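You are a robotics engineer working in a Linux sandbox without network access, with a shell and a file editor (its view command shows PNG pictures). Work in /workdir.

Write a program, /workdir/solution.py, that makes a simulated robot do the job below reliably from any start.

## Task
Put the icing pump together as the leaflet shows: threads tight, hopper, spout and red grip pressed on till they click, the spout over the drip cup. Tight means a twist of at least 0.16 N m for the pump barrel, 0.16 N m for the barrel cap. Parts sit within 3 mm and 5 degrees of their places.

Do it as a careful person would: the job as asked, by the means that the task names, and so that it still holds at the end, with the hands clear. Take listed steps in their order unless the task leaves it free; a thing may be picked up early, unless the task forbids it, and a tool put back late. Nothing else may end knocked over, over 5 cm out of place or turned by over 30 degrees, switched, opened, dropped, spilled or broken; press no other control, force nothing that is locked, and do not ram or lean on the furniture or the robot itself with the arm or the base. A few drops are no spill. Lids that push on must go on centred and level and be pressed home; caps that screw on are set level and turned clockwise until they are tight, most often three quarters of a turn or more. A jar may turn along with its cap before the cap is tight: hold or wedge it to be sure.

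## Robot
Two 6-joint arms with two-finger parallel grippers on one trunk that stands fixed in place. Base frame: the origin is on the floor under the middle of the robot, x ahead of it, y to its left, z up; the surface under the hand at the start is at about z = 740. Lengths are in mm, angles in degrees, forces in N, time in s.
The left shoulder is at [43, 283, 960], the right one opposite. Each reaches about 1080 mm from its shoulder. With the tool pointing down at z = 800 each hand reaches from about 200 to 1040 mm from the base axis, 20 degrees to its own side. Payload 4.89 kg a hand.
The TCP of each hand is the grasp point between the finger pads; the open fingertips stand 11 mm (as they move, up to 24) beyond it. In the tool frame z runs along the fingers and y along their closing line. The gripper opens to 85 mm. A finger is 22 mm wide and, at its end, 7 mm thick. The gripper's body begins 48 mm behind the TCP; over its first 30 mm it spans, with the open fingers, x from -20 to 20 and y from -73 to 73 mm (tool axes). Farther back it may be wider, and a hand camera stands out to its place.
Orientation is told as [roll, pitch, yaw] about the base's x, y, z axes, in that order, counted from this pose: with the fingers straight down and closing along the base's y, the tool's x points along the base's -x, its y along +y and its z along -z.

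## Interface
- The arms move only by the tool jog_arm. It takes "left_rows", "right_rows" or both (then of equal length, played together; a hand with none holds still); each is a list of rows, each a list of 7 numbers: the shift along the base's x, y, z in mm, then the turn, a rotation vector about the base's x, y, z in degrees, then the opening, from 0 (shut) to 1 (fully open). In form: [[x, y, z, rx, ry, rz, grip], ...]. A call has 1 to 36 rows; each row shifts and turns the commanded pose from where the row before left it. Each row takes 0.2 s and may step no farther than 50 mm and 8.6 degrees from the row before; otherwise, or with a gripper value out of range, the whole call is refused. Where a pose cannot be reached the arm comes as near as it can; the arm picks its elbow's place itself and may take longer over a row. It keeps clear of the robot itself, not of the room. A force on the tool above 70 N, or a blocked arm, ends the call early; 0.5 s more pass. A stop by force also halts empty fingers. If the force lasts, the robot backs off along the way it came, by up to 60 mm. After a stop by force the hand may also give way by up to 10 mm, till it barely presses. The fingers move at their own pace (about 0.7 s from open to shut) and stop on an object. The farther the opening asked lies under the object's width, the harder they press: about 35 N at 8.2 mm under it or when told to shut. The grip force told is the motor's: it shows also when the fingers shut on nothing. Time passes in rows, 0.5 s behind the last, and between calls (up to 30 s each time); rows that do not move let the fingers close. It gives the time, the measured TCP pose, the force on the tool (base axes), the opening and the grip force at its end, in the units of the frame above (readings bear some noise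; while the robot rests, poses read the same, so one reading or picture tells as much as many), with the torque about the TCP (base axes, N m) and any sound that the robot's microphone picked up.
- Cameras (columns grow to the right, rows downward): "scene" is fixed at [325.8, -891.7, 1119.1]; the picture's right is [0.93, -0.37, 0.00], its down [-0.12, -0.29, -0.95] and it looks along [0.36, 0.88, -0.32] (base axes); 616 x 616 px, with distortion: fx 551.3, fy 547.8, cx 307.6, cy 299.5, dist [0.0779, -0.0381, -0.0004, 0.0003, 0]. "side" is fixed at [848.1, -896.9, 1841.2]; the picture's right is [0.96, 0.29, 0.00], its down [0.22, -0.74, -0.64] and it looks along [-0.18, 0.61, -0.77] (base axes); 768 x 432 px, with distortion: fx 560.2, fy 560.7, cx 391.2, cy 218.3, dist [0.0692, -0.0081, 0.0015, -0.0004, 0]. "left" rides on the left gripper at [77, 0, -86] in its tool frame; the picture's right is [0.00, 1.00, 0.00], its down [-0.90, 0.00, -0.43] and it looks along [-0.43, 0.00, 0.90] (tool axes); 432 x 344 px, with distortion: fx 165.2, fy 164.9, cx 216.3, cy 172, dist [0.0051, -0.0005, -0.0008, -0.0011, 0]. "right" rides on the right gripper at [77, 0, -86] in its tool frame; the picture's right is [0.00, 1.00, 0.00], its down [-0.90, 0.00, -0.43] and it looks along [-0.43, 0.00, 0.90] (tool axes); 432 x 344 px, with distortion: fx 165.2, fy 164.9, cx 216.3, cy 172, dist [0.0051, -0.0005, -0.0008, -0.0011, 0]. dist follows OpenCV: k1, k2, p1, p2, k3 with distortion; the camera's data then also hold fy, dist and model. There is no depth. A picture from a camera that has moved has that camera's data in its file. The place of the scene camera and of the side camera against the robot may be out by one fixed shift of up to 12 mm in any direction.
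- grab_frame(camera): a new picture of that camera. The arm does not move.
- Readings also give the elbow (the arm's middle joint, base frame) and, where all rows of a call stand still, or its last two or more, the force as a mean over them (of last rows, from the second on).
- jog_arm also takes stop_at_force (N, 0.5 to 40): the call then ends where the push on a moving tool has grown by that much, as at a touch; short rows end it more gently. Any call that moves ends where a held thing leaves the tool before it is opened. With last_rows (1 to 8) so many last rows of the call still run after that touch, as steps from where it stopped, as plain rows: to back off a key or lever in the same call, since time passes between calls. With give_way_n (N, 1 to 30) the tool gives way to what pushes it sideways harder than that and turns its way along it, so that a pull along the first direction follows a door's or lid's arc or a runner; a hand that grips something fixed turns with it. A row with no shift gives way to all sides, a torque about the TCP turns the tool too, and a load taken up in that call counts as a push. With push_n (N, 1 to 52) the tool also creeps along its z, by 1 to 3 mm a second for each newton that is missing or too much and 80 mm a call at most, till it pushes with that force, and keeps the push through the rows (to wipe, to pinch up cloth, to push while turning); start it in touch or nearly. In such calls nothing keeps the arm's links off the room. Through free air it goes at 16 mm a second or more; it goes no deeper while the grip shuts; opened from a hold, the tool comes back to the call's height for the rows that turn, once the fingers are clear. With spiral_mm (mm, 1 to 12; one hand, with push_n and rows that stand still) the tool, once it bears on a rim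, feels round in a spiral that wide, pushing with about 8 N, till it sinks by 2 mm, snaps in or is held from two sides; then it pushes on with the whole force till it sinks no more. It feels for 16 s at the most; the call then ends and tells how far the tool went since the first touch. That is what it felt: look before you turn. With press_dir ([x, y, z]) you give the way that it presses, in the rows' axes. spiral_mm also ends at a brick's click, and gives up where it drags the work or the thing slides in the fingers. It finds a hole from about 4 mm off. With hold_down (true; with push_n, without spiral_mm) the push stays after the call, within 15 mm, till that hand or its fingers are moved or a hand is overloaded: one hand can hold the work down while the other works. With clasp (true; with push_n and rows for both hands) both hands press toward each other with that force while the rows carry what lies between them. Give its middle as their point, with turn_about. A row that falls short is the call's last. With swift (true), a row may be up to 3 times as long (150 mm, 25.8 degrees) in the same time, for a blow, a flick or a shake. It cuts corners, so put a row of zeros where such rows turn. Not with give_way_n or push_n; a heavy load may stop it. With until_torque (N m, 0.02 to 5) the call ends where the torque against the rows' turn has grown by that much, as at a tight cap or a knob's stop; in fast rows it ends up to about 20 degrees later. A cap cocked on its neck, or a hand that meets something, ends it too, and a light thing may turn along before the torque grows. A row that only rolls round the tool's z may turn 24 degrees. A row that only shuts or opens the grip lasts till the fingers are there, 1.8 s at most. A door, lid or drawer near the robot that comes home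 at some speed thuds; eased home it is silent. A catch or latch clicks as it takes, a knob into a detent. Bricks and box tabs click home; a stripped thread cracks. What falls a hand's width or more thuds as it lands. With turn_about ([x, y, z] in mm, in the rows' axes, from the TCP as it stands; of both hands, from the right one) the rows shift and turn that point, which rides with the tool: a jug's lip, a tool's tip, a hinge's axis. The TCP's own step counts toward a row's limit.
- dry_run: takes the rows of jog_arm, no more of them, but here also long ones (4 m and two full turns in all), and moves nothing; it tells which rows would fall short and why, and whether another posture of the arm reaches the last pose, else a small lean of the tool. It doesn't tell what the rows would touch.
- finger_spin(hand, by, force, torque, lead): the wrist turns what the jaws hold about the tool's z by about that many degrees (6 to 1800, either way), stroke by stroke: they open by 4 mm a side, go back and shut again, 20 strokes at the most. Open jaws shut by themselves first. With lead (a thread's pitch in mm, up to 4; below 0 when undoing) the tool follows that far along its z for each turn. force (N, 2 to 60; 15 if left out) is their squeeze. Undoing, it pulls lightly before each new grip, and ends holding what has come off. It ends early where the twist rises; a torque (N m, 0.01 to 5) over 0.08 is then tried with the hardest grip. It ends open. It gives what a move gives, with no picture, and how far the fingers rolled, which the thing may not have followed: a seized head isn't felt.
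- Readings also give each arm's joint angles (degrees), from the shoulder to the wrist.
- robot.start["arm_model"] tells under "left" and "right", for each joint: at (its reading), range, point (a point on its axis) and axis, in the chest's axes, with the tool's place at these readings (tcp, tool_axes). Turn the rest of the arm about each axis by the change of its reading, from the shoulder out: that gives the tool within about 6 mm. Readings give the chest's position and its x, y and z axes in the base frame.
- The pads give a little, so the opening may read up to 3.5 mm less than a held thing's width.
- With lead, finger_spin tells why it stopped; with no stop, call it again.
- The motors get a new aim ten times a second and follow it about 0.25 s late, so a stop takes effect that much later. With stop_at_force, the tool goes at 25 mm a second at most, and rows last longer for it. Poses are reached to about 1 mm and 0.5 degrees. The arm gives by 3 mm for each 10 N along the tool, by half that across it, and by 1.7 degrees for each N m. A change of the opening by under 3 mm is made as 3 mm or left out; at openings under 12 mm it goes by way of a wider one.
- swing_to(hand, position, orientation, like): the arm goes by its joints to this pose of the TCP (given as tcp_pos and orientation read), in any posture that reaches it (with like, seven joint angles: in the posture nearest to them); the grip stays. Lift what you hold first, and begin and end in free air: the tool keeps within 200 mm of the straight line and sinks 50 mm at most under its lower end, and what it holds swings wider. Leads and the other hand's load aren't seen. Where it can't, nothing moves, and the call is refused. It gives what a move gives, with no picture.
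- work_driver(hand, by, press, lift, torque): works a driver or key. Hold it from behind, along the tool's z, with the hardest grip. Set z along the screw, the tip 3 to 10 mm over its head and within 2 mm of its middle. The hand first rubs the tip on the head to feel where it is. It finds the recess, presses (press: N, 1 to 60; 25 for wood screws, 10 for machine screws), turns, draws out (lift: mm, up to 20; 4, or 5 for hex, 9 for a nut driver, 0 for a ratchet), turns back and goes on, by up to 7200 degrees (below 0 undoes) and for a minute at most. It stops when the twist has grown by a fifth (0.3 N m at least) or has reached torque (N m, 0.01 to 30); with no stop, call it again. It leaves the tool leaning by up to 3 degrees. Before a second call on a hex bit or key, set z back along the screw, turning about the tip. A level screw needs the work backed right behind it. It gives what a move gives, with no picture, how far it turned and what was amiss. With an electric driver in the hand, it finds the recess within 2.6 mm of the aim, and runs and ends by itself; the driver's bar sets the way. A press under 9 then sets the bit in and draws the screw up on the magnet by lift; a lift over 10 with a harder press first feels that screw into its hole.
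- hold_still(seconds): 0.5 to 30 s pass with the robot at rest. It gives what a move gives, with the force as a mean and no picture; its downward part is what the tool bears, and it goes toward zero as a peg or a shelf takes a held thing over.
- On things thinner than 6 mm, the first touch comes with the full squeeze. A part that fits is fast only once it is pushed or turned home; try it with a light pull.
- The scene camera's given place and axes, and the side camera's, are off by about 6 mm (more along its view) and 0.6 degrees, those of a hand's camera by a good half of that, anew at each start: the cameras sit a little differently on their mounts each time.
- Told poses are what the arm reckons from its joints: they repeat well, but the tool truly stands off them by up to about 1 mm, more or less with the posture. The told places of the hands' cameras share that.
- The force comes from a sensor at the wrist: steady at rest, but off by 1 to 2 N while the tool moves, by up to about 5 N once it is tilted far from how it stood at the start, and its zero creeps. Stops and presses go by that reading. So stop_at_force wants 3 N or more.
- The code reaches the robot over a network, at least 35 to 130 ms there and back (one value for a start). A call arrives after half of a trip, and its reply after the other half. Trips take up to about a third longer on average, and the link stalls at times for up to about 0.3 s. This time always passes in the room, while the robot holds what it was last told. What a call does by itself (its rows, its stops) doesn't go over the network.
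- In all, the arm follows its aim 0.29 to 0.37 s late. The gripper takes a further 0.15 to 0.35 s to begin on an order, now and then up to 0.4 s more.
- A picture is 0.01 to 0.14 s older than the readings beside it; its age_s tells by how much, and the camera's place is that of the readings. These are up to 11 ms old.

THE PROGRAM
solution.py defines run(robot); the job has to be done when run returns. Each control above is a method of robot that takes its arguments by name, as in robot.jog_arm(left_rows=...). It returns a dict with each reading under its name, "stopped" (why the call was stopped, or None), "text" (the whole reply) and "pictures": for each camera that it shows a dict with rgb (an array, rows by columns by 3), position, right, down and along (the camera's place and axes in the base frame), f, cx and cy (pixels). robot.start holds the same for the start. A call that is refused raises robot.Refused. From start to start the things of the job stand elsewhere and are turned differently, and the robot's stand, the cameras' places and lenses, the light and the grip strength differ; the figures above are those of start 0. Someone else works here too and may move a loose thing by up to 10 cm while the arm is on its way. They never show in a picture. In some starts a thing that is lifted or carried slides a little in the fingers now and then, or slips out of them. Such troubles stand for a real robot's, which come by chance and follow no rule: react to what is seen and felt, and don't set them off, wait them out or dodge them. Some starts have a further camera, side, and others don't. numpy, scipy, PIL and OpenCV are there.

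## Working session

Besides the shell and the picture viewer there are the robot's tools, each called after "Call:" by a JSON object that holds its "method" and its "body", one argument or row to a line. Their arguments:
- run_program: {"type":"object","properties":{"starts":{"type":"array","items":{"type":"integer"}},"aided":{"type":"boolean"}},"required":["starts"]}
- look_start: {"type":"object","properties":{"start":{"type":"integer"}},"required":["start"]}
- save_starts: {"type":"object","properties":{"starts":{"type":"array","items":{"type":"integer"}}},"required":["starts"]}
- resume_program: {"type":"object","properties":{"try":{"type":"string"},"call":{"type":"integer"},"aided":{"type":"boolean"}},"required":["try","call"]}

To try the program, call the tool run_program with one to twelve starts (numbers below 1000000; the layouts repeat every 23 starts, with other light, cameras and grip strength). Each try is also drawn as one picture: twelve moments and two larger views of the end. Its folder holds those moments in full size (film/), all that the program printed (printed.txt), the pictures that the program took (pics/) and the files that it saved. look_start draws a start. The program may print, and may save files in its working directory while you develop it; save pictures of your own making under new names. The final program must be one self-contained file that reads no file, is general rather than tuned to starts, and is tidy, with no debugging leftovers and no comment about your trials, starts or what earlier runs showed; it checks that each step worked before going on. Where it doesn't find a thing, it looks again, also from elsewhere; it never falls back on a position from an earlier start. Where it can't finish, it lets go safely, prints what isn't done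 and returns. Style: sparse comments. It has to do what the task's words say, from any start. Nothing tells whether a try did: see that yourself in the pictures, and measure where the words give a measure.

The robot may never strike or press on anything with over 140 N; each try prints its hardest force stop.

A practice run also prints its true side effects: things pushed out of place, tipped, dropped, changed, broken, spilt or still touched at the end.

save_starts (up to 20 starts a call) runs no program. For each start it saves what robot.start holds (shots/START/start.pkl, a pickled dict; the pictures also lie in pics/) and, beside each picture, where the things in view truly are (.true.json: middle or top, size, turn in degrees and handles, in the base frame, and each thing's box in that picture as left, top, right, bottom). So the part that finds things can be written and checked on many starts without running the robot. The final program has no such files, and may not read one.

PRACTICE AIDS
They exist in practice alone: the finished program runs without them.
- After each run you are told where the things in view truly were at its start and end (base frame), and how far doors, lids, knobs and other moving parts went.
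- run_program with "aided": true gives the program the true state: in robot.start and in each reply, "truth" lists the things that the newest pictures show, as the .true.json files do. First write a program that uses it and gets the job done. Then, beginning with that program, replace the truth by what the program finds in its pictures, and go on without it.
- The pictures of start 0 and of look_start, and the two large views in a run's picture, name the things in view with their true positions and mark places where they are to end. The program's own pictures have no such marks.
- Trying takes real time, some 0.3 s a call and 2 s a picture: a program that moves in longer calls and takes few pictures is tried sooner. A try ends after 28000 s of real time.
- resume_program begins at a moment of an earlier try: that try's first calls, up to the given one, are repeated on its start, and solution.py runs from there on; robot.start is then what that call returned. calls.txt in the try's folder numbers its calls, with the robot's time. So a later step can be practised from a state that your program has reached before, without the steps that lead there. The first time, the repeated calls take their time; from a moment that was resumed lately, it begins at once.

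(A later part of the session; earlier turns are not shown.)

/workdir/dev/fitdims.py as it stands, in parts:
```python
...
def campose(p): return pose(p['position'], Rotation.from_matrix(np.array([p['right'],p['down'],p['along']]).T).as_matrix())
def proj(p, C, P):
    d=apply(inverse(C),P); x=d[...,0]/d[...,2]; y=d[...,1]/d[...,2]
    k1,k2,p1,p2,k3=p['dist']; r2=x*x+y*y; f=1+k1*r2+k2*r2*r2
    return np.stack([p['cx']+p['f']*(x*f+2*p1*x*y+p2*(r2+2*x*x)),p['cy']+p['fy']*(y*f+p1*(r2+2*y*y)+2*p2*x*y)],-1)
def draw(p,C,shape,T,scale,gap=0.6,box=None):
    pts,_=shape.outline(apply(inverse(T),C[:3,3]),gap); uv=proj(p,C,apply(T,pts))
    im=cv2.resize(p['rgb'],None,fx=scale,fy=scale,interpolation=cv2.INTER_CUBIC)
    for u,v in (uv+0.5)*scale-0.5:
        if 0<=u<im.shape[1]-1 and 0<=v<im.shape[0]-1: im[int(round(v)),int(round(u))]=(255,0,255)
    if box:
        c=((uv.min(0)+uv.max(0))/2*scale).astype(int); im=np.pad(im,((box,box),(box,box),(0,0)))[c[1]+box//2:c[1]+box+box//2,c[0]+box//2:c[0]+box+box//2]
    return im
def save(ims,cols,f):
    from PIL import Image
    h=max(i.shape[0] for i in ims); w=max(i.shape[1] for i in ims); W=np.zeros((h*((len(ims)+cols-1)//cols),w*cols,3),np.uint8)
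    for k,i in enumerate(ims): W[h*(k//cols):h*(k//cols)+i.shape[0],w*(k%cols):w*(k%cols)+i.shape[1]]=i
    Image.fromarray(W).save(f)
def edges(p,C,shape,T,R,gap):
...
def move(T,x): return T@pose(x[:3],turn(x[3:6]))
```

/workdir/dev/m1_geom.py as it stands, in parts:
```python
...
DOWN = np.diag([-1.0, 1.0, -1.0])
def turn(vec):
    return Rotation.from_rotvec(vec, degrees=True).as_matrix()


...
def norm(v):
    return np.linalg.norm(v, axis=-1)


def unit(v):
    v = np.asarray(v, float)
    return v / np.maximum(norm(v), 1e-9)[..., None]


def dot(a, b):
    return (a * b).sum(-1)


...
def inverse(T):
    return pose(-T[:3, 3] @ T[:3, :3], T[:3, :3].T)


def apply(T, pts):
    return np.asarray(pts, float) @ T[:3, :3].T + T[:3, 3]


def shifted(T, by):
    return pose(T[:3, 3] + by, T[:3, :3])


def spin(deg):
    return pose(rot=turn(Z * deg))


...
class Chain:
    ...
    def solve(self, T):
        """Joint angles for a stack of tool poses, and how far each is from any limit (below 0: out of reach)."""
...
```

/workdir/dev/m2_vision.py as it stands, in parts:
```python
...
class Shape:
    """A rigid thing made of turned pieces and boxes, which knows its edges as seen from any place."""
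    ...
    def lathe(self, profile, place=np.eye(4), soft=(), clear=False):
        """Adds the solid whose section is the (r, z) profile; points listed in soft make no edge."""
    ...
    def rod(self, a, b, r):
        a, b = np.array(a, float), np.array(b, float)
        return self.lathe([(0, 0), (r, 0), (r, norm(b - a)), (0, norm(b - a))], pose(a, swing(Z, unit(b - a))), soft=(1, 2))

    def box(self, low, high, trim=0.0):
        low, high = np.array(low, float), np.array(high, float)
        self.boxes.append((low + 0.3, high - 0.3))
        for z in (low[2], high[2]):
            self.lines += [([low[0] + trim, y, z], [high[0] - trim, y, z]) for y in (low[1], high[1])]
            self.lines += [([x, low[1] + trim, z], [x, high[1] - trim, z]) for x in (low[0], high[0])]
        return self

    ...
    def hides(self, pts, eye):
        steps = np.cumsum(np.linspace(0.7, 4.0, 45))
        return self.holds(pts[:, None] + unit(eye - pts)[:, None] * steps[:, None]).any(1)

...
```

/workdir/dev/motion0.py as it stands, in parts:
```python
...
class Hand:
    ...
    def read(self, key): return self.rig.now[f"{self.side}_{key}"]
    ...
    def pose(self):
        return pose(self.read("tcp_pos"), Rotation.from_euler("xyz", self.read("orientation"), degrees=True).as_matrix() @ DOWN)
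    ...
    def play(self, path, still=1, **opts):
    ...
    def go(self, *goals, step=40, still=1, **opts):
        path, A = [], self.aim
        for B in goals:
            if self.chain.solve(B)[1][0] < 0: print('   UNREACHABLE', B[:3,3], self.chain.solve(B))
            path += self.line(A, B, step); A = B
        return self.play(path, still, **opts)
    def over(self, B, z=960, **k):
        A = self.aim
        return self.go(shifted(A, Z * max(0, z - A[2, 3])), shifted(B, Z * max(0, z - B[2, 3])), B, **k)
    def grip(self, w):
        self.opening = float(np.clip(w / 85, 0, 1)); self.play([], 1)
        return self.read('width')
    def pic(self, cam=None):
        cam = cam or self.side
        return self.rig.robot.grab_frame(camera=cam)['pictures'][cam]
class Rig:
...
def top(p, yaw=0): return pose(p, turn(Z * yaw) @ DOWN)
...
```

View /workdir/tmp/a.png

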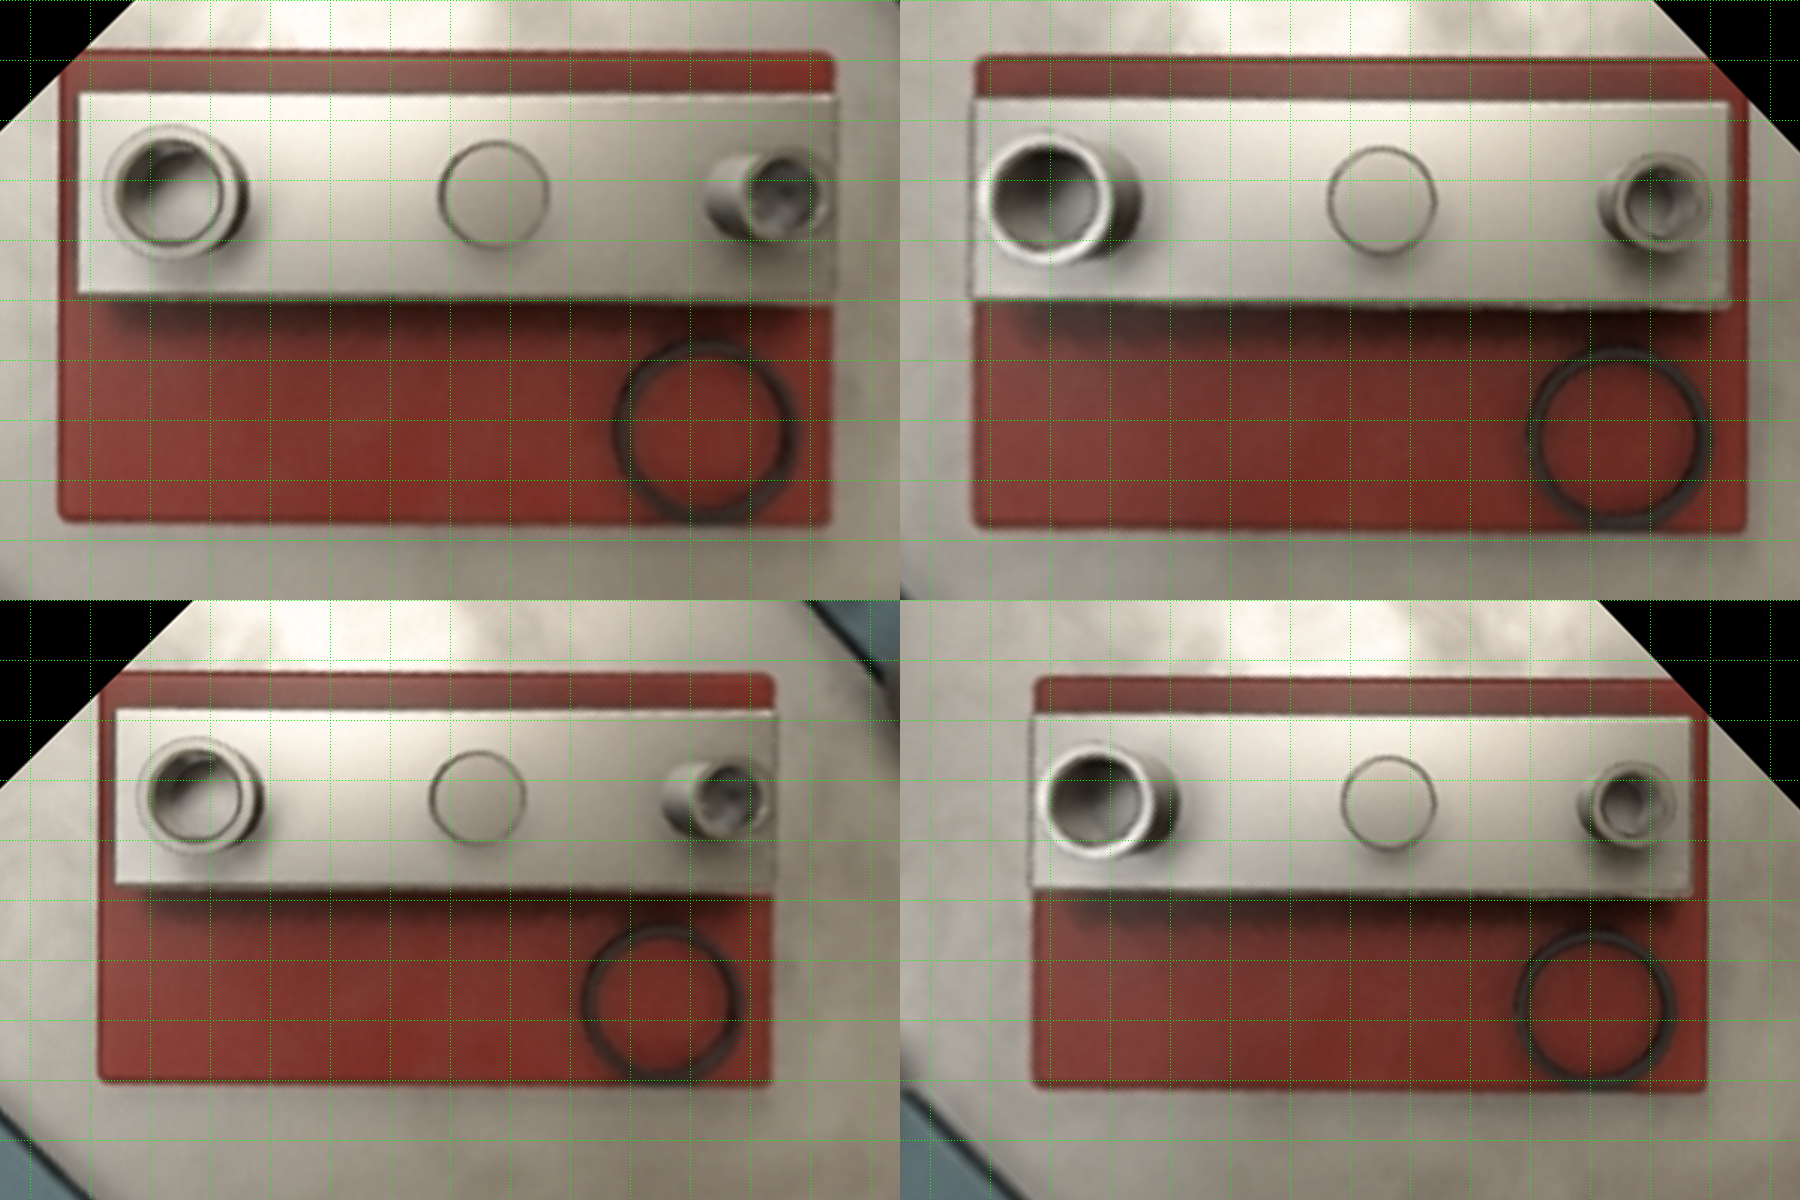

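```bash
cd /workdir; cat >> dev/fitdims.py <<'EOF'
class Fixed:
    """outline with a fixed sampling, for differentiating by dimensions"""
    def __init__(s, shape): s.s=shape
    def raw(s, eye):
        pts,ways=[],[]; sh=s.s
        for place,r,z in sh.rings:
            t=np.linspace(0,2*np.pi,40,endpoint=False)
            pts.append(apply(place,np.c_[r*np.cos(t),r*np.sin(t),z+0*t])); ways.append(np.c_[-np.sin(t),np.cos(t),0*t]@place[:3,:3].T)
        ok=[np.ones(40*len(sh.rings),bool)]
        L=[]
        for place,r0,z0,r1,z1 in sh.walls:
            e=apply(inverse(place),eye); c=(r0+(r1-r0)/(z1-z0)*(e[2]-z0))/max(np.hypot(e[0],e[1]),1e-6)
            for t in np.arctan2(e[1],e[0])+np.arccos(np.clip(c,-1,1))*np.array([1,-1]):
                a,b=apply(place,[[r*np.cos(t),r*np.sin(t),z] for r,z in((r0,z0),(r1,z1))]); L.append((a,b,8,abs(c)<1 and z1-z0>2.5))
        L+=[(np.array(a,float),np.array(b,float),40,True) for a,b in sh.lines]
        for a,b,n,k in L:
            pts.append(a+np.outer((np.arange(n)+0.5)/n,b-a)); ways.append(np.tile(unit(b-a),(n,1))); ok.append(np.full(n,k))
        return np.vstack(pts),np.vstack(ways),np.concatenate(ok)
    def outline(s,eye,gap):
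        p,w,ok=s.raw(eye); s.all=p; k=ok&~s.s.hides(p,eye); return p[k],w[k]
def bundle(make, dims, obs, nx, place, prior, Rs=(6,4,3,2,2,1.5), dsig=2.0, x0=None):
    """obs: pics; place(x,i)->(C,T)"""
    keys=list(dims); d0=np.array([dims[k] for k in keys],float); v=np.r_[np.zeros(nx) if x0 is None else x0,d0]
    for it,R in enumerate(Rs):
        F=Fixed(make(**dict(zip(keys,v[nx:])))); data=[]
        for i,p in enumerate(obs):
            C,T=place(v[:nx],i); pts,uv,n,wt=edges(p,C,F,T,R,0)
            idx=np.array([np.argmin(norm(F.all-q)) for q in pts],int); data.append((idx,uv,n,wt))
        cache={}
        def res(v):
            key=v[nx:].tobytes()
            if key not in cache: cache[key]=Fixed(make(**dict(zip(keys,v[nx:]))))
            F=cache[key]; out=[]
            for i,(p,(idx,uv,n,wt)) in enumerate(zip(obs,data)):
                C,T=place(v[:nx],i); a=F.raw(apply(inverse(T),C[:3,3]))[0][idx]
                out.append(dot(proj(p,C,apply(T,a))-uv,n)*wt)
            return np.concatenate(out+[v[:nx]/prior*0.3,(v[nx:]-d0)/dsig*(30 if it<2 else 0.3)])
        r=least_squares(res,v,loss='cauchy',f_scale=R/4,max_nfev=6,diff_step=None); v=r.x
    print('med res',np.median(abs(r.fun)).round(3))
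    return v[:nx],dict(zip(keys,[round(float(a),2) for a in v[nx:]]))
EOF
cat > tmp/t.py <<'EOF'
exec(open('/workdir/dev/fitdims.py').read())
def make(ph,bx,by0,by1,bh,py,xi,xb,xo,ri,rii,rb,ro,roi,hi,hb,ho,cx,cy,cr,cri,ch,px,pyy):
    s=Shape().box([-px,-pyy,0],[px,pyy,ph],8).box([-bx,by0,ph],[bx,by1,bh],3)
    s.lathe([(0,bh),(ri,bh),(ri,hi),(rii,hi),(rii,bh+1),(0,bh+1)],pose([xi,py,0]),soft=(4,))
    s.lathe([(0,bh),(ro,bh),(ro,ho),(roi,ho),(roi,bh+1),(0,bh+1)],pose([xo,py,0]),soft=(4,))
    s.lathe([(0,bh),(rb,bh),(rb,hb),(0,hb)],pose([xb,py,0]))
    s.lathe([(cri,ph),(cr,ph),(cr,ch),(cri,ch)],pose([cx,cy,0]))
    return s
dims=dict(ph=14,bx=110,by0=4,by1=62,bh=50,py=33,xi=-80,xb=10,xo=85,ri=17.5,rii=13.5,rb=16,ro=13.5,roi=9.5,hi=72,hb=60,ho=74,cx=85,cy=-45,cr=30,cri=26,ch=19,px=130,pyy=80)
ims=[]
for s in (40,17,45):
    log,base,B=pickle.load(open(f'/workdir/runs/009_start{s}/log.pkl','rb'))
    T0=pose([*B['centre'][:2],740],turn(Z*B['yaw']))
    Cs=[campose(p) for p in base]
    place=lambda x,i:(move(Cs[i],x[:6]),move(T0,[x[6],x[7],0,0,0,x[8]]))
    x,d=bundle(make,dims,base,9,place,np.array([3,3,3,.4,.4,.4,2,2,1]),Rs=(7,5,4,3,2,2,1.5,1.5))
    print(s,x.round(2),d)
    if s==40: ims+=[draw(base[i],place(x,i)[0],make(**d),place(x,i)[1],3,1.5)[:620,150:1100] for i in (0,5,6,9)]
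save(ims,2,'/workdir/tmp/a.png')
EOF
time python3 tmp/t.py
```

```text
med res 0.256
40 [ 0.32  2.58  1.25 -0.18 -0.2  -0.45 -0.25  0.71  0.04] {'ph': 16.21, 'bx': 109.67, 'by0': 0.54, 'by1': 58.98, 'bh': 50.39, 'py': 29.71, 'xi': -77.62, 'xb': 8.68, 'xo': 84.91, 'ri': 17.75, 'rii': 14.15, 'rb': 14.47, 'ro': 13.03, 'roi': 8.74, 'hi': 73.49, 'hb': 59.51, 'ho': 72.58, 'cx': 84.94, 'cy': -46.18, 'cr': 29.62, 'cri': 24.93, 'ch': 22.58, 'px': 128.06, 'pyy': 78.64}
med res 0.289
17 [ 1.91 -0.94  3.16 -0.5   0.41  0.05 -0.29 -0.16  0.18] {'ph': 15.72, 'bx': 109.52, 'by0': 0.67, 'by1': 59.06, 'bh': 49.99, 'py': 29.71, 'xi': -77.5, 'xb': 9.85, 'xo': 84.3, 'ri': 17.72, 'rii': 14.05, 'rb': 15.37, 'ro': 13.0, 'roi': 8.74, 'hi': 73.26, 'hb': 61.81, 'ho': 72.07, 'cx': 84.52, 'cy': -43.33, 'cr': 27.22, 'cri': 27.22, 'ch': 21.58, 'px': 127.81, 'pyy': 78.38}Traceback (most recent call last):
  File "/workdir/tmp/t.py", line 16, in <module>
    x,d=bundle(make,dims,base,9,place,np.array([3,3,3,.4,.4,.4,2,2,1]),Rs=(7,5,4,3,2,2,1.5,1.5))
        ~~~~~~^^^^^^^^^^^^^^^^^^^^^^^^^^^^^^^^^^^^^^^^^^^^^^^^^^^^^^^^^^^^^^^^^^^^^^^^^^^^^^^^^^
  File "<string>", line 74, in bundle
    return func(*args, **kwargs)
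    result = trf(vector_fun.fun, vector_fun.jac, x0, f0, J0, lb, ub, ftol, xtol,
                 gtol, max_nfev, x_scale, loss_function, tr_solver,
                 tr_options.copy(), verbose, callback=callback_wrapped)
    return trf_no_bounds(
        fun, jac, x0, f0, J0, ftol, xtol, gtol, max_nfev, x_scale,
        loss_function, tr_solver, tr_options, verbose, callback=callback)
    f_new = fun(x_new)
    self._update_fun()
    ~~~~~~~~~~~~~~~~^^
    self.f = self.fun_wrapped(xp_copy(self.x))
             ~~~~~~~~~~~~~~~~^^^^^^^^^^^^^^^^^
    return np.atleast_1d(self.fun(x))
                         ~~~~~~~~^^^
    return self.f(x, *self.args, **self.kwargs)
           ~~~~~~^^^^^^^^^^^^^^^^^^^^^^^^^^^^^^
  File "<string>", line 71, in res
IndexError: index 1168 is out of bounds for axis 0 with size 1168

real	0m42.916s
user	0m49.930s
sys	0m0.271s
```

View /workdir/tmp/a.png

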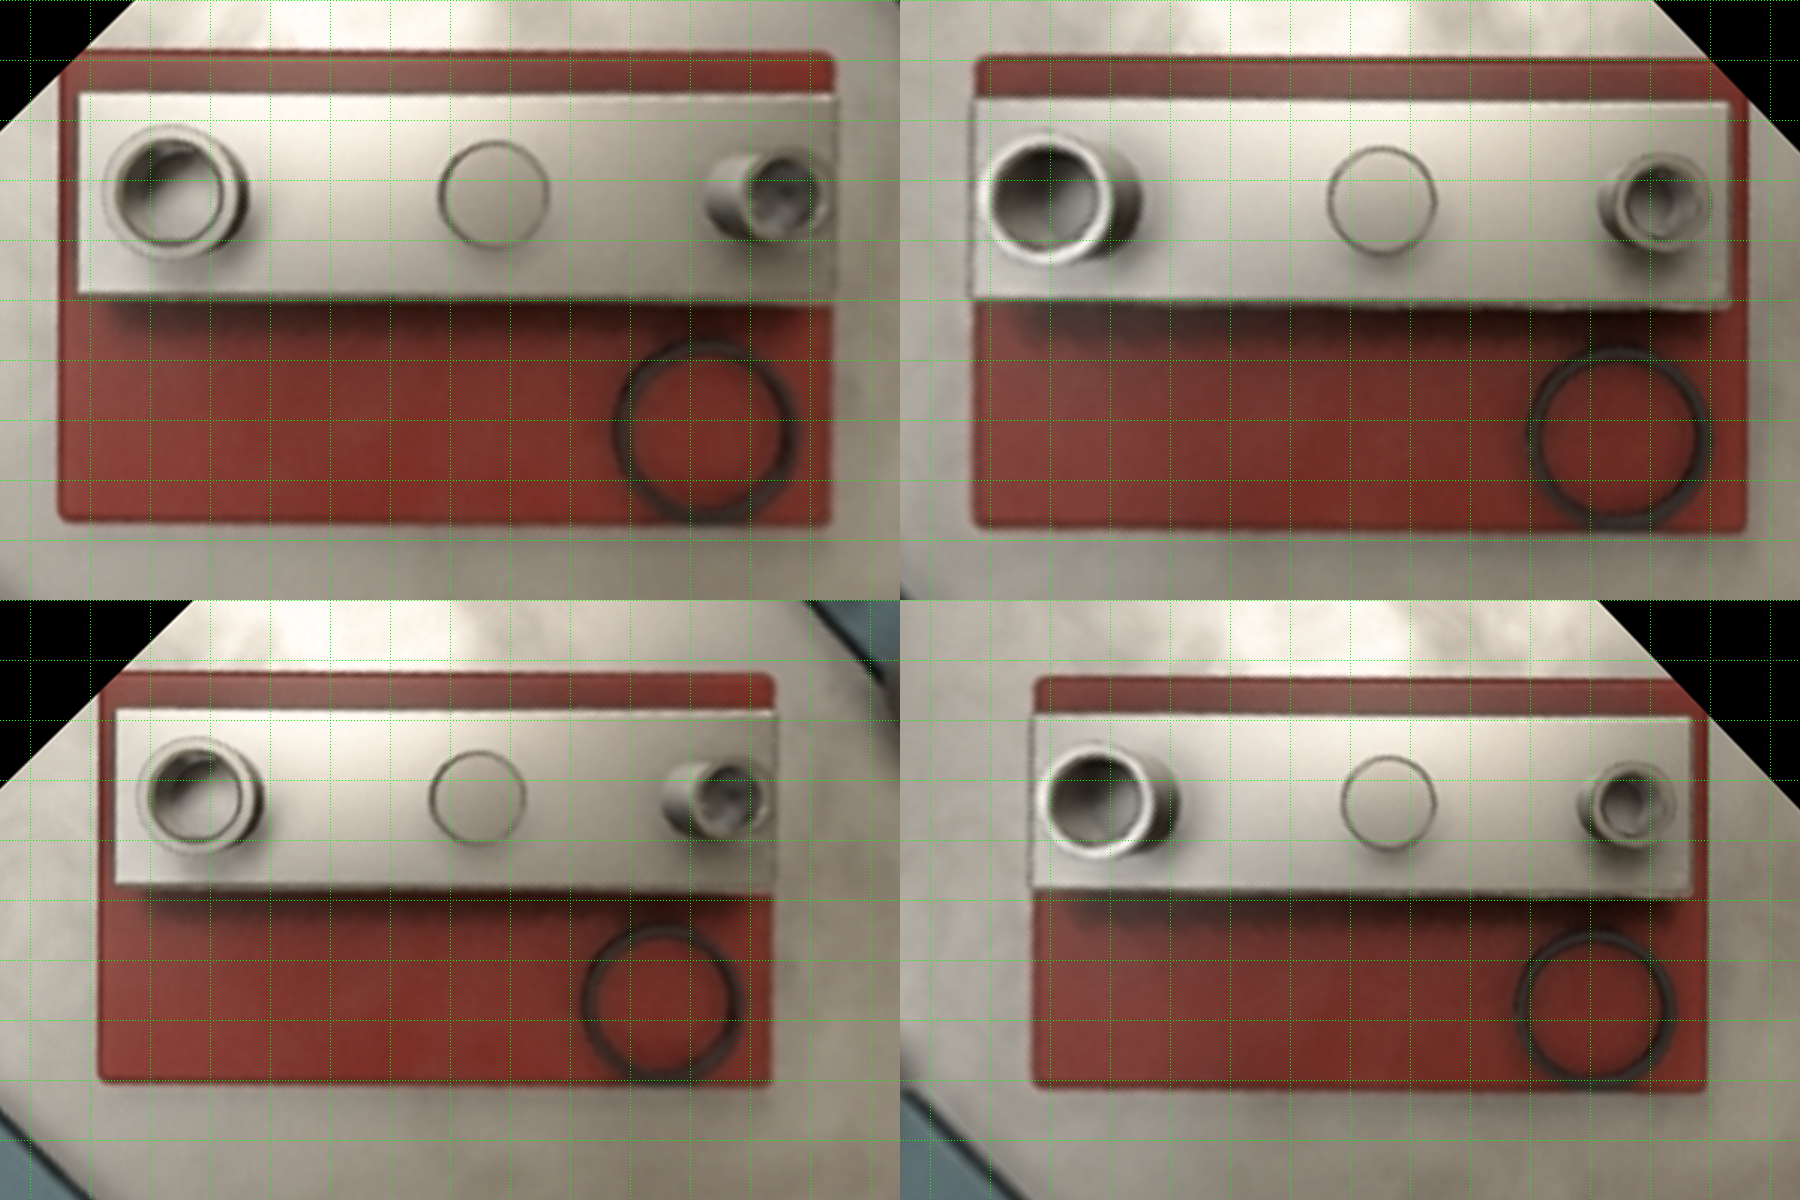

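```bash
cd /workdir; cat > tmp/t.py <<'EOF'
exec(open('/workdir/dev/fitdims.py').read())
def make(ph,p0,bx,by0,by1,bh,py,xi,xb,xo,ri,rii,rb,ro,roi,hi,hb,ho,cx,cy,cr,cri,ch,px,pyy):
    s=Shape().box([-px,-pyy,p0],[px,pyy,ph],8).box([-bx,by0,ph],[bx,by1,bh],3)
    s.lathe([(0,bh),(ri,bh),(ri,hi),(rii,hi),(rii,bh+1),(0,bh+1)],pose([xi,py,0]),soft=(4,))
    s.lathe([(0,bh),(ro,bh),(ro,ho),(roi,ho),(roi,bh+1),(0,bh+1)],pose([xo,py,0]),soft=(4,))
    s.lathe([(0,bh),(rb,bh),(rb,hb),(0,hb)],pose([xb,py,0]))
    s.lathe([(cri,ph),(cr,ph),(cr,ch),(cri,ch),(cri,ph)],pose([cx,cy,0]),soft=(4,))
    return s
dims=dict(ph=16,p0=4,bx=110,by0=0.3,by1=59.5,bh=50,py=30,xi=-78,xb=8,xo=85,ri=17.7,rii=14,rb=16,ro=13,roi=8.8,hi=74,hb=59,ho=73,cx=85,cy=-46,cr=30,cri=25.5,ch=22,px=129,pyy=79)
ims=[]
for s in (40,17,45):
    log,base,B=pickle.load(open(f'/workdir/runs/009_start{s}/log.pkl','rb'))
    T0=pose([*B['centre'][:2],740],turn(Z*B['yaw']))
    Cs=[campose(p) for p in base]
    place=lambda x,i:(move(Cs[i],x[:6]),move(T0,[x[6],x[7],0,0,0,x[8]]))
    x,d=bundle(lambda **k:make(**dims),{'a':0},base,9,place,np.array([3,3,3,.4,.4,.4,2,2,1]),Rs=(7,5,4,3,2))
    x,d=bundle(make,dims,base,9,place,np.array([3,3,3,.4,.4,.4,2,2,1]),Rs=(2,2,2,1.5,1.5,1.5),x0=x)
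    print(s,x.round(2),d)
    if s==40: ims+=[draw(base[i],place(x,i)[0],make(**d),place(x,i)[1],3,1.5)[40:560,250:1050] for i in (6,9)]
from PIL import Image
ims+=[np.array(Image.open('/workdir/shots/2/pics/000_scene.png').crop((215,265,445,415)).resize((800,520),Image.BICUBIC).convert('RGB')),np.array(Image.open('/workdir/shots/1/pics/000_scene.png').crop((225,255,410,380)).resize((800,520),Image.BICUBIC).convert('RGB'))]
save(ims,2,'/workdir/tmp/a.png')
EOF
time python3 tmp/t.py
```

```text
med res 0.368
med res 0.237
40 [ 0.27  2.44  1.24 -0.2  -0.2  -0.44 -0.24  0.7   0.05] {'ph': 15.77, 'p0': 6.94, 'bx': 109.69, 'by0': 0.59, 'by1': 58.93, 'bh': 50.41, 'py': 29.66, 'xi': -77.69, 'xb': 10.06, 'xo': 84.94, 'ri': 17.8, 'rii': 14.16, 'rb': 15.71, 'ro': 13.07, 'roi': 8.72, 'hi': 73.35, 'hb': 58.12, 'ho': 72.46, 'cx': 84.97, 'cy': -46.22, 'cr': 29.64, 'cri': 24.97, 'ch': 22.42, 'px': 128.24, 'pyy': 78.81}
med res 0.37
med res 0.242
17 [ 1.98 -0.93  3.05 -0.48  0.38  0.09 -0.34 -0.18  0.16] {'ph': 15.29, 'p0': 6.7, 'bx': 109.55, 'by0': 0.77, 'by1': 59.04, 'bh': 50.1, 'py': 29.74, 'xi': -77.52, 'xb': 9.93, 'xo': 84.46, 'ri': 17.78, 'rii': 14.09, 'rb': 15.6, 'ro': 13.02, 'roi': 8.76, 'hi': 73.17, 'hb': 57.93, 'ho': 71.97, 'cx': 84.71, 'cy': -46.01, 'cr': 29.67, 'cri': 24.96, 'ch': 22.2, 'px': 128.06, 'pyy': 78.61}
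med res 0.438
med res 0.277
45 [ 0.79 -4.48 -7.69 -0.48  0.12 -0.05  0.01  0.39  0.26] {'ph': 18.62, 'p0': 1.54, 'bx': 111.5, 'by0': -0.66, 'by1': 61.0, 'bh': 47.01, 'py': 30.08, 'xi': -77.64, 'xb': 10.31, 'xo': 86.0, 'ri': 17.59, 'rii': 14.45, 'rb': 15.83, 'ro': 12.81, 'roi': 8.98, 'hi': 73.18, 'hb': 56.94, 'ho': 71.02, 'cx': 85.26, 'cy': -45.83, 'cr': 30.55, 'cri': 24.49, 'ch': 19.04, 'px': 126.79, 'pyy': 77.87}
real	1m0.849s
user	1m16.112s
sys	0m0.221s
```

View /workdir/tmp/a.png

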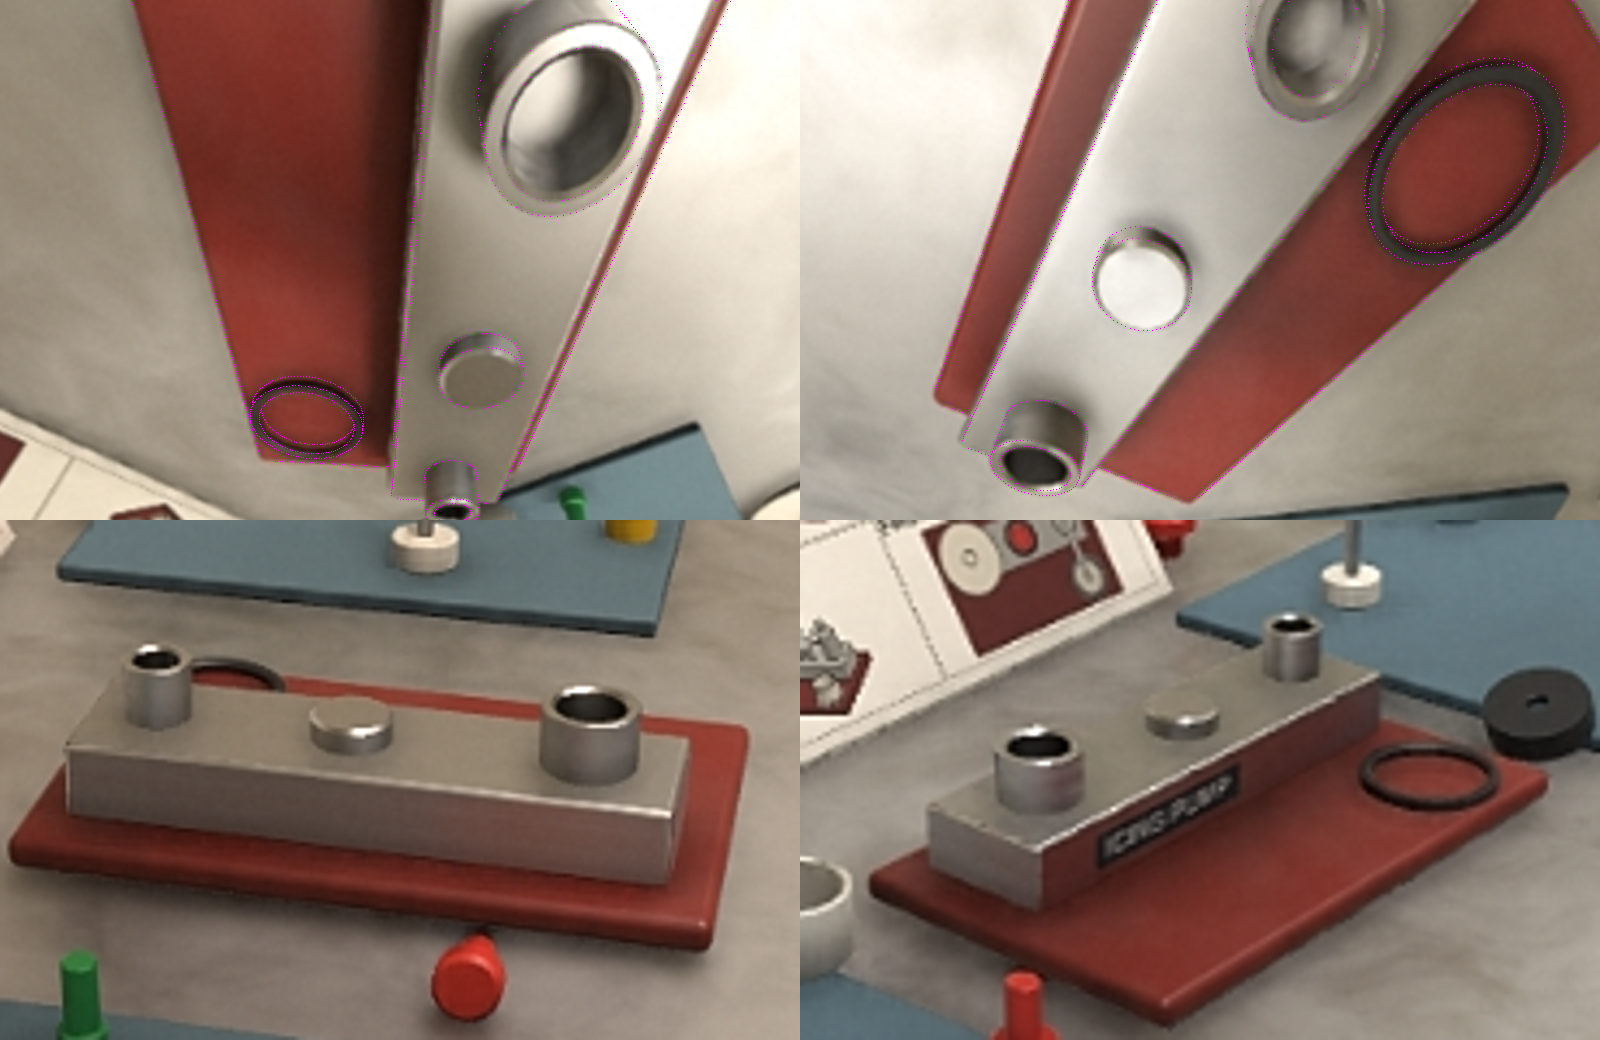

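```bash
cd /workdir
cat > tmp/t.py <<'EOF'
exec(open('/workdir/dev/fitdims.py').read())
def tip(w): return 11 + 57.15 * (np.sqrt(1 - ((w / 2 - 5.9) / 57.15) ** 2) - 0.767)
S=Shape
M={
'pump barrel':(lambda n,rt,t,ri,rj:S().lathe([(ri,0),(22.5,0),(22.5,n),(ri,n),(ri,0)],soft=(4,)).lathe([(rj,t),(20,t),(20,75),(rj,75),(rj,t)],soft=(4,)).lathe([(rt,n),(rt,t)],soft=(0,1),clear=True),dict(n=14,rt=19.5,t=63,ri=16.5,rj=16.5)),
'piston':(lambda a,b,c,r:S().lathe([(0,0),(a,0),(15,b),(15,c),(r,c),(r,100),(0,100)]),dict(a=13,b=2,c=14,r=4)),
'plunger grip':(lambda h,r,a,b,c,d,e:S().lathe([(0,12),(h,12),(h,0),(r,0),(r,a),(18,b),(18,c),(d,e),(0,30)]),dict(h=4.8,r=11,a=13,b=17,c=26,d=13,e=29.5)),
'barrel cap':(lambda ri,d,h:S().lathe([(h,d),(ri,d),(ri,0),(25,0),(25,16),(h,16),(h,d)],soft=(6,)),dict(ri=21,d=11,h=4.8)),
'stroke collar':(lambda h,g,c:S().lathe([(h,c),(g,0),(12,0),(12,14),(h,14),(h,c)],soft=(5,)),dict(h=4.5,g=5.5,c=1)),
'spout':(lambda ri,h,zt,r:S().lathe([(0,30),(ri,30),(ri,0),(18,0),(18,h),(0,h)]).rod([0,-14,zt],[0,-66,zt],r),dict(ri=14,h=48,zt=74,r=4.7)),
'inlet valve':(lambda a,b,c,r,s:S().lathe([(0,0),(a,0),(12,b),(12,c),(r,c),(s,38),(0,38)]),dict(a=10,b=2,c=14,r=6.3,s=6)),
'outlet valve':(lambda a,b,c,r,s:S().lathe([(0,0),(a,0),(8,b),(8,c),(r,c),(s,38),(0,38)]),dict(a=6.3,b=2,c=14,r=6,s=5.7)),
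'drip cup':(lambda a,b:S().lathe([(0,0),(a,0),(24.4,b),(24.4,30),(21,30),(21,3),(0,3)]),dict(a=22.5,b=3)),
'hopper lid':(lambda a,b,p,c,d,k:S().lathe([(0,0),(a,0),(p,b),(p,c),(46,c),(46,d),(k,d),(k,30),(0,30)]),dict(a=37,b=2.5,p=39.5,c=8,d=12,k=10)),
'hopper':(lambda ri,rn,n,c,w,t,q:S().lathe([(ri,0),(rn,0),(rn,n),(ri,n),(ri,0)],soft=(4,)).lathe([(q,n),(w,c),(w,t)],clear=True,soft=(0,2)).lathe([(39,t),(44,t),(44,88),(39,88),(39,t)],soft=(4,)),dict(ri=18,rn=22,n=24,c=52,w=43,t=83,q=21)),
}
ims=[]
for s in (40,45,17):
    log,base,B=pickle.load(open(f'/workdir/runs/009_start{s}/log.pkl','rb'))
    for n in dict.fromkeys(l[0] for l in log):
        if n not in M: continue
        L=[l for l in log if l[0]==n]; make,dims=M[n]; t=L[0][5]; c=np.array(t['centre']); c[2]=t['foot_top_z'][0]
        if n=='spout': c+=turn(Z*t['yaw'])@[0,32.5,0]
        T0=[l[3]@inverse(l[4])@pose(c,turn(Z*t['yaw'])) for l in L]; obs=[l[2] for l in L]; C=campose(obs[0])
        place=lambda x,i:(C,move(T0[i],x[6*i:6*i+6]))
        best=None
        # coarse shift search
        x0=np.zeros(12)
        for i,p in enumerate(obs):
            im=cv2.GaussianBlur(np.sqrt(p['rgb'].astype(np.float32)/255),(0,0),1.5); gx=cv2.Sobel(im,-1,1,0); gy=cv2.Sobel(im,-1,0,1)
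            pts,w=make(**dims).outline(apply(inverse(T0[i]),C[:3,3]),2); P=apply(T0[i],pts); tt=unit(proj(p,C,apply(T0[i],pts+.1*w))-proj(p,C,P))
            g=np.stack(np.meshgrid(np.arange(-9,9.1,.5),np.arange(-9,9.1,.5),np.arange(-14,15,2.)),-1).reshape(-1,3)@C[:3,:3].T
            uv=np.clip(proj(p,C,P[None]+g[:,None]).round().astype(int),0,615); a=gx[uv[...,1],uv[...,0]]; b=gy[uv[...,1],uv[...,0]]
            sc=(np.minimum(norm(a*tt[:,1:]-b*tt[:,:1]),.15)-np.minimum(norm(a*tt[:,:1]+b*tt[:,1:]),.15)).mean(1); x0[6*i:6*i+3]=g[sc.argmax()]@T0[i][:3,:3]
        x,d=bundle(make,dims,obs,12,place,np.array([9,9,9,3,3,1]*2),Rs=(8,6,6,4,3,3,2,2),x0=x0)
        print(n,d)
        ims+=[cv2.resize(draw(p,C,make(**d),place(x,i)[1],1,0.6,box=420 if n[:6]=='hopper' or n in('piston','spout') else 300),(300,300),interpolation=cv2.INTER_AREA) for i,p in enumerate(obs)]
save(ims,6,'/workdir/tmp/a.png')
EOF
time python3 tmp/t.py | grep -v med
```

```text
pump barrel {'n': 14.05, 'rt': 19.97, 't': 63.06, 'ri': 17.05, 'rj': 16.71}
piston {'a': 13.29, 'b': 2.0, 'c': 14.36, 'r': 3.47}
plunger grip {'h': 4.29, 'r': 11.01, 'a': 11.77, 'b': 15.5, 'c': 24.82, 'd': 12.18, 'e': 29.73}
barrel cap {'ri': 22.0, 'd': 11.29, 'h': 4.85}
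stroke collar {'h': 4.73, 'g': 4.72, 'c': 0.09}
spout {'ri': 14.94, 'h': 45.35, 'zt': 69.8, 'r': 4.98}
inlet valve {'a': 9.99, 'b': 1.96, 'c': 13.39, 'r': 6.75, 's': 5.78}
outlet valve {'a': 5.98, 'b': 1.95, 'c': 13.41, 'r': 6.25, 's': 5.33}
drip cup {'a': 22.83, 'b': 1.49}
hopper lid {'a': 37.54, 'b': 2.05, 'p': 39.58, 'c': 7.13, 'd': 12.16, 'k': 10.05}
hopper {'ri': 17.78, 'rn': 23.47, 'n': 23.28, 'c': 51.26, 'w': 43.48, 't': 82.41, 'q': 22.06}
real	0m30.350s
user	0m26.587s
sys	0m5.675s
```

View /workdir/tmp/a.png

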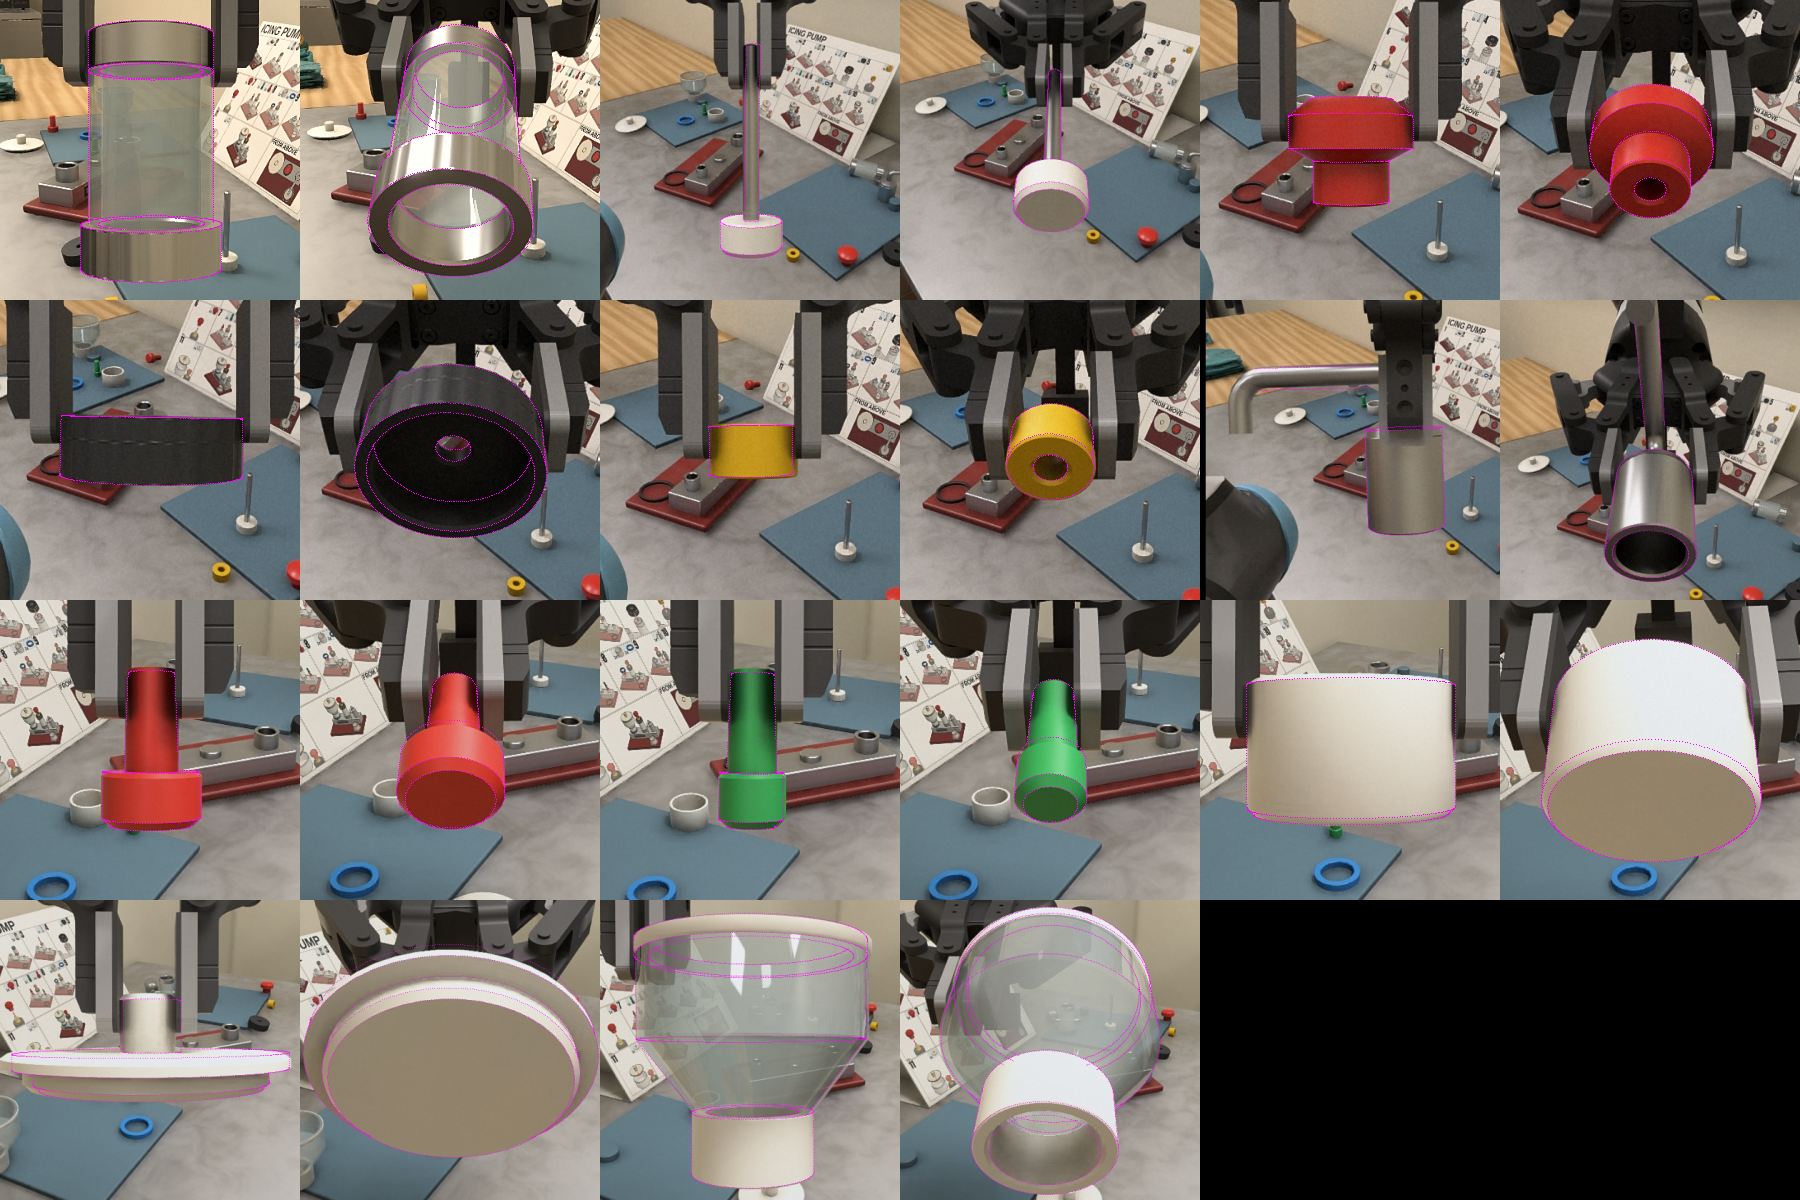

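```bash
cd /workdir
cat dev/m1_geom.py dev/motion0.py > solution.py; cat >> solution.py <<'EOF'
def run(robot):
    g = Rig(robot)
    T = {t['name']: t for t in robot.start['truth']}
    t = T['pump base']; B = pose([*t['centre'][:2], 740], turn(Z*t['yaw'])); byaw=t['yaw']
    g.left.go(top([450, 550, 1050]))
    KEYS=('tcp_pos','orientation','force','ft_torque','width','grip_force','joint angles','elbow','mean force')
    def rep(h, tag):
        r=g.now; ex={k:v for k,v in r.items() if k not in('text','pictures','truth','time_s','stopped') and 'chest' not in k and 'joints allow' not in k and not any(k.endswith(a) for a in KEYS)}
        tt={t['name']:t for t in r.get('truth',[])}
        print('  ',tag, 'part', (apply(inverse(B),(h.pose@h.held)[:3,3])).round(1), 'yaw',h.read('orientation')[2], 'F', h.read('force'), 'M', h.read('ft_torque'), 'w',h.read('width'), ex)
    def pick(h, n, w, dep, sq=10, yaw=0, R=np.eye(3), off=0):
        t=T[n]; c=np.array(t['centre']); hh=t['size'][2]
        P=pose(c-R[:,2]*hh/2, R@turn(Z*yaw))
        G=P@pose([0,off,hh-dep+tip(w)],DOWN)
        h.opening=min(1,(w+20)/85); h.over(G@pose([0,0,-45])); h.go(G, step=10, stop_at_force=8)
        print(n,'width',h.grip(max(0,w-sq)),h.read('grip_force'))
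        h.held=inverse(h.pose)@P; h.held[1,3]=-off; h.w=h.read('width')
    def put(h, xy, z0, z1, yaw):
        G=lambda z: pose(apply(B,[*xy,z]),turn(Z*yaw))@inverse(h.held)
        h.over(G(z0+12), z=1020); h.pic(); h.go(G(z1-2), step=2, stop_at_force=5); rep(h,'down')
    def press(h, n, rows=4, **k):
        h.play([], rows, push_n=n, **k); rep(h,f'push {n} {k}')
    def screw(h, n=8):
        for k in range(n):
            A=h.pose; h.aim=A
            r=h.play([A@spin(a) for a in np.arange(1,7)*7.5], 0, push_n=6, until_torque=0.25); rep(h,'turn')
            if r['stopped']: break
            if h.chain.solve(h.pose@spin(45))[1][0]<3:
                h.grip(h.w+10); A=h.aim; h.play([A@spin(-a) for a in np.arange(1,14)*22]); h.grip(h.w-12)
    def leave(h):
        h.grip(h.w+12); h.go(shifted(h.aim,Z*100)); h.pic()
        print('   truth', [(t['name'],apply(inverse(B),t['centre']).round(1).tolist(),t['yaw'],t['tilt']) for t in g.robot.grab_frame(camera='scene')['truth'] if norm(apply(inverse(B),t['centre'])[:2])<130])
    h=g.right
    pick(h,'pump barrel',40,20); put(h,(10,30),59,50,150); press(h,8,spiral_mm=4); screw(h,30); leave(h)
    pick(h,'piston',8,20); put(h,(10,30),125,58,0); leave(h)
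    pick(h,'barrel cap',49,11,R=turn(Y*-13)); put(h,(10,30),159,110,150); press(h,8,spiral_mm=4); screw(h,30); leave(h)
    pick(h,'plunger grip',36,14); put(h,(10,30),159,140,0); press(h,8,spiral_mm=3); press(h,15); press(h,30); leave(h)
    h.go(top([450,-550,1050])); h=g.left
    pick(h,'inlet valve',13,10,yaw=0); put(h,(-78,30),74,50,byaw); leave(h)
    pick(h,'outlet valve',12,10); put(h,(85,30),74,50,byaw-180); leave(h)
    pick(h,'gasket ring',52,7,sq=4); put(h,(-78,30),92,50,byaw); leave(h)
    pick(h,'drip cup',49,12); put(h,(85,-46),23,17,byaw+90); leave(h)
    pick(h,'hopper',5,16,off=-41.5); put(h,(-78,30),92,58,byaw-90); press(h,8); press(h,15); press(h,30); leave(h)
    pick(h,'hopper lid',20,13); put(h,(-78,30),147,136,byaw); leave(h)
EOF
```

```text
(no output)
```

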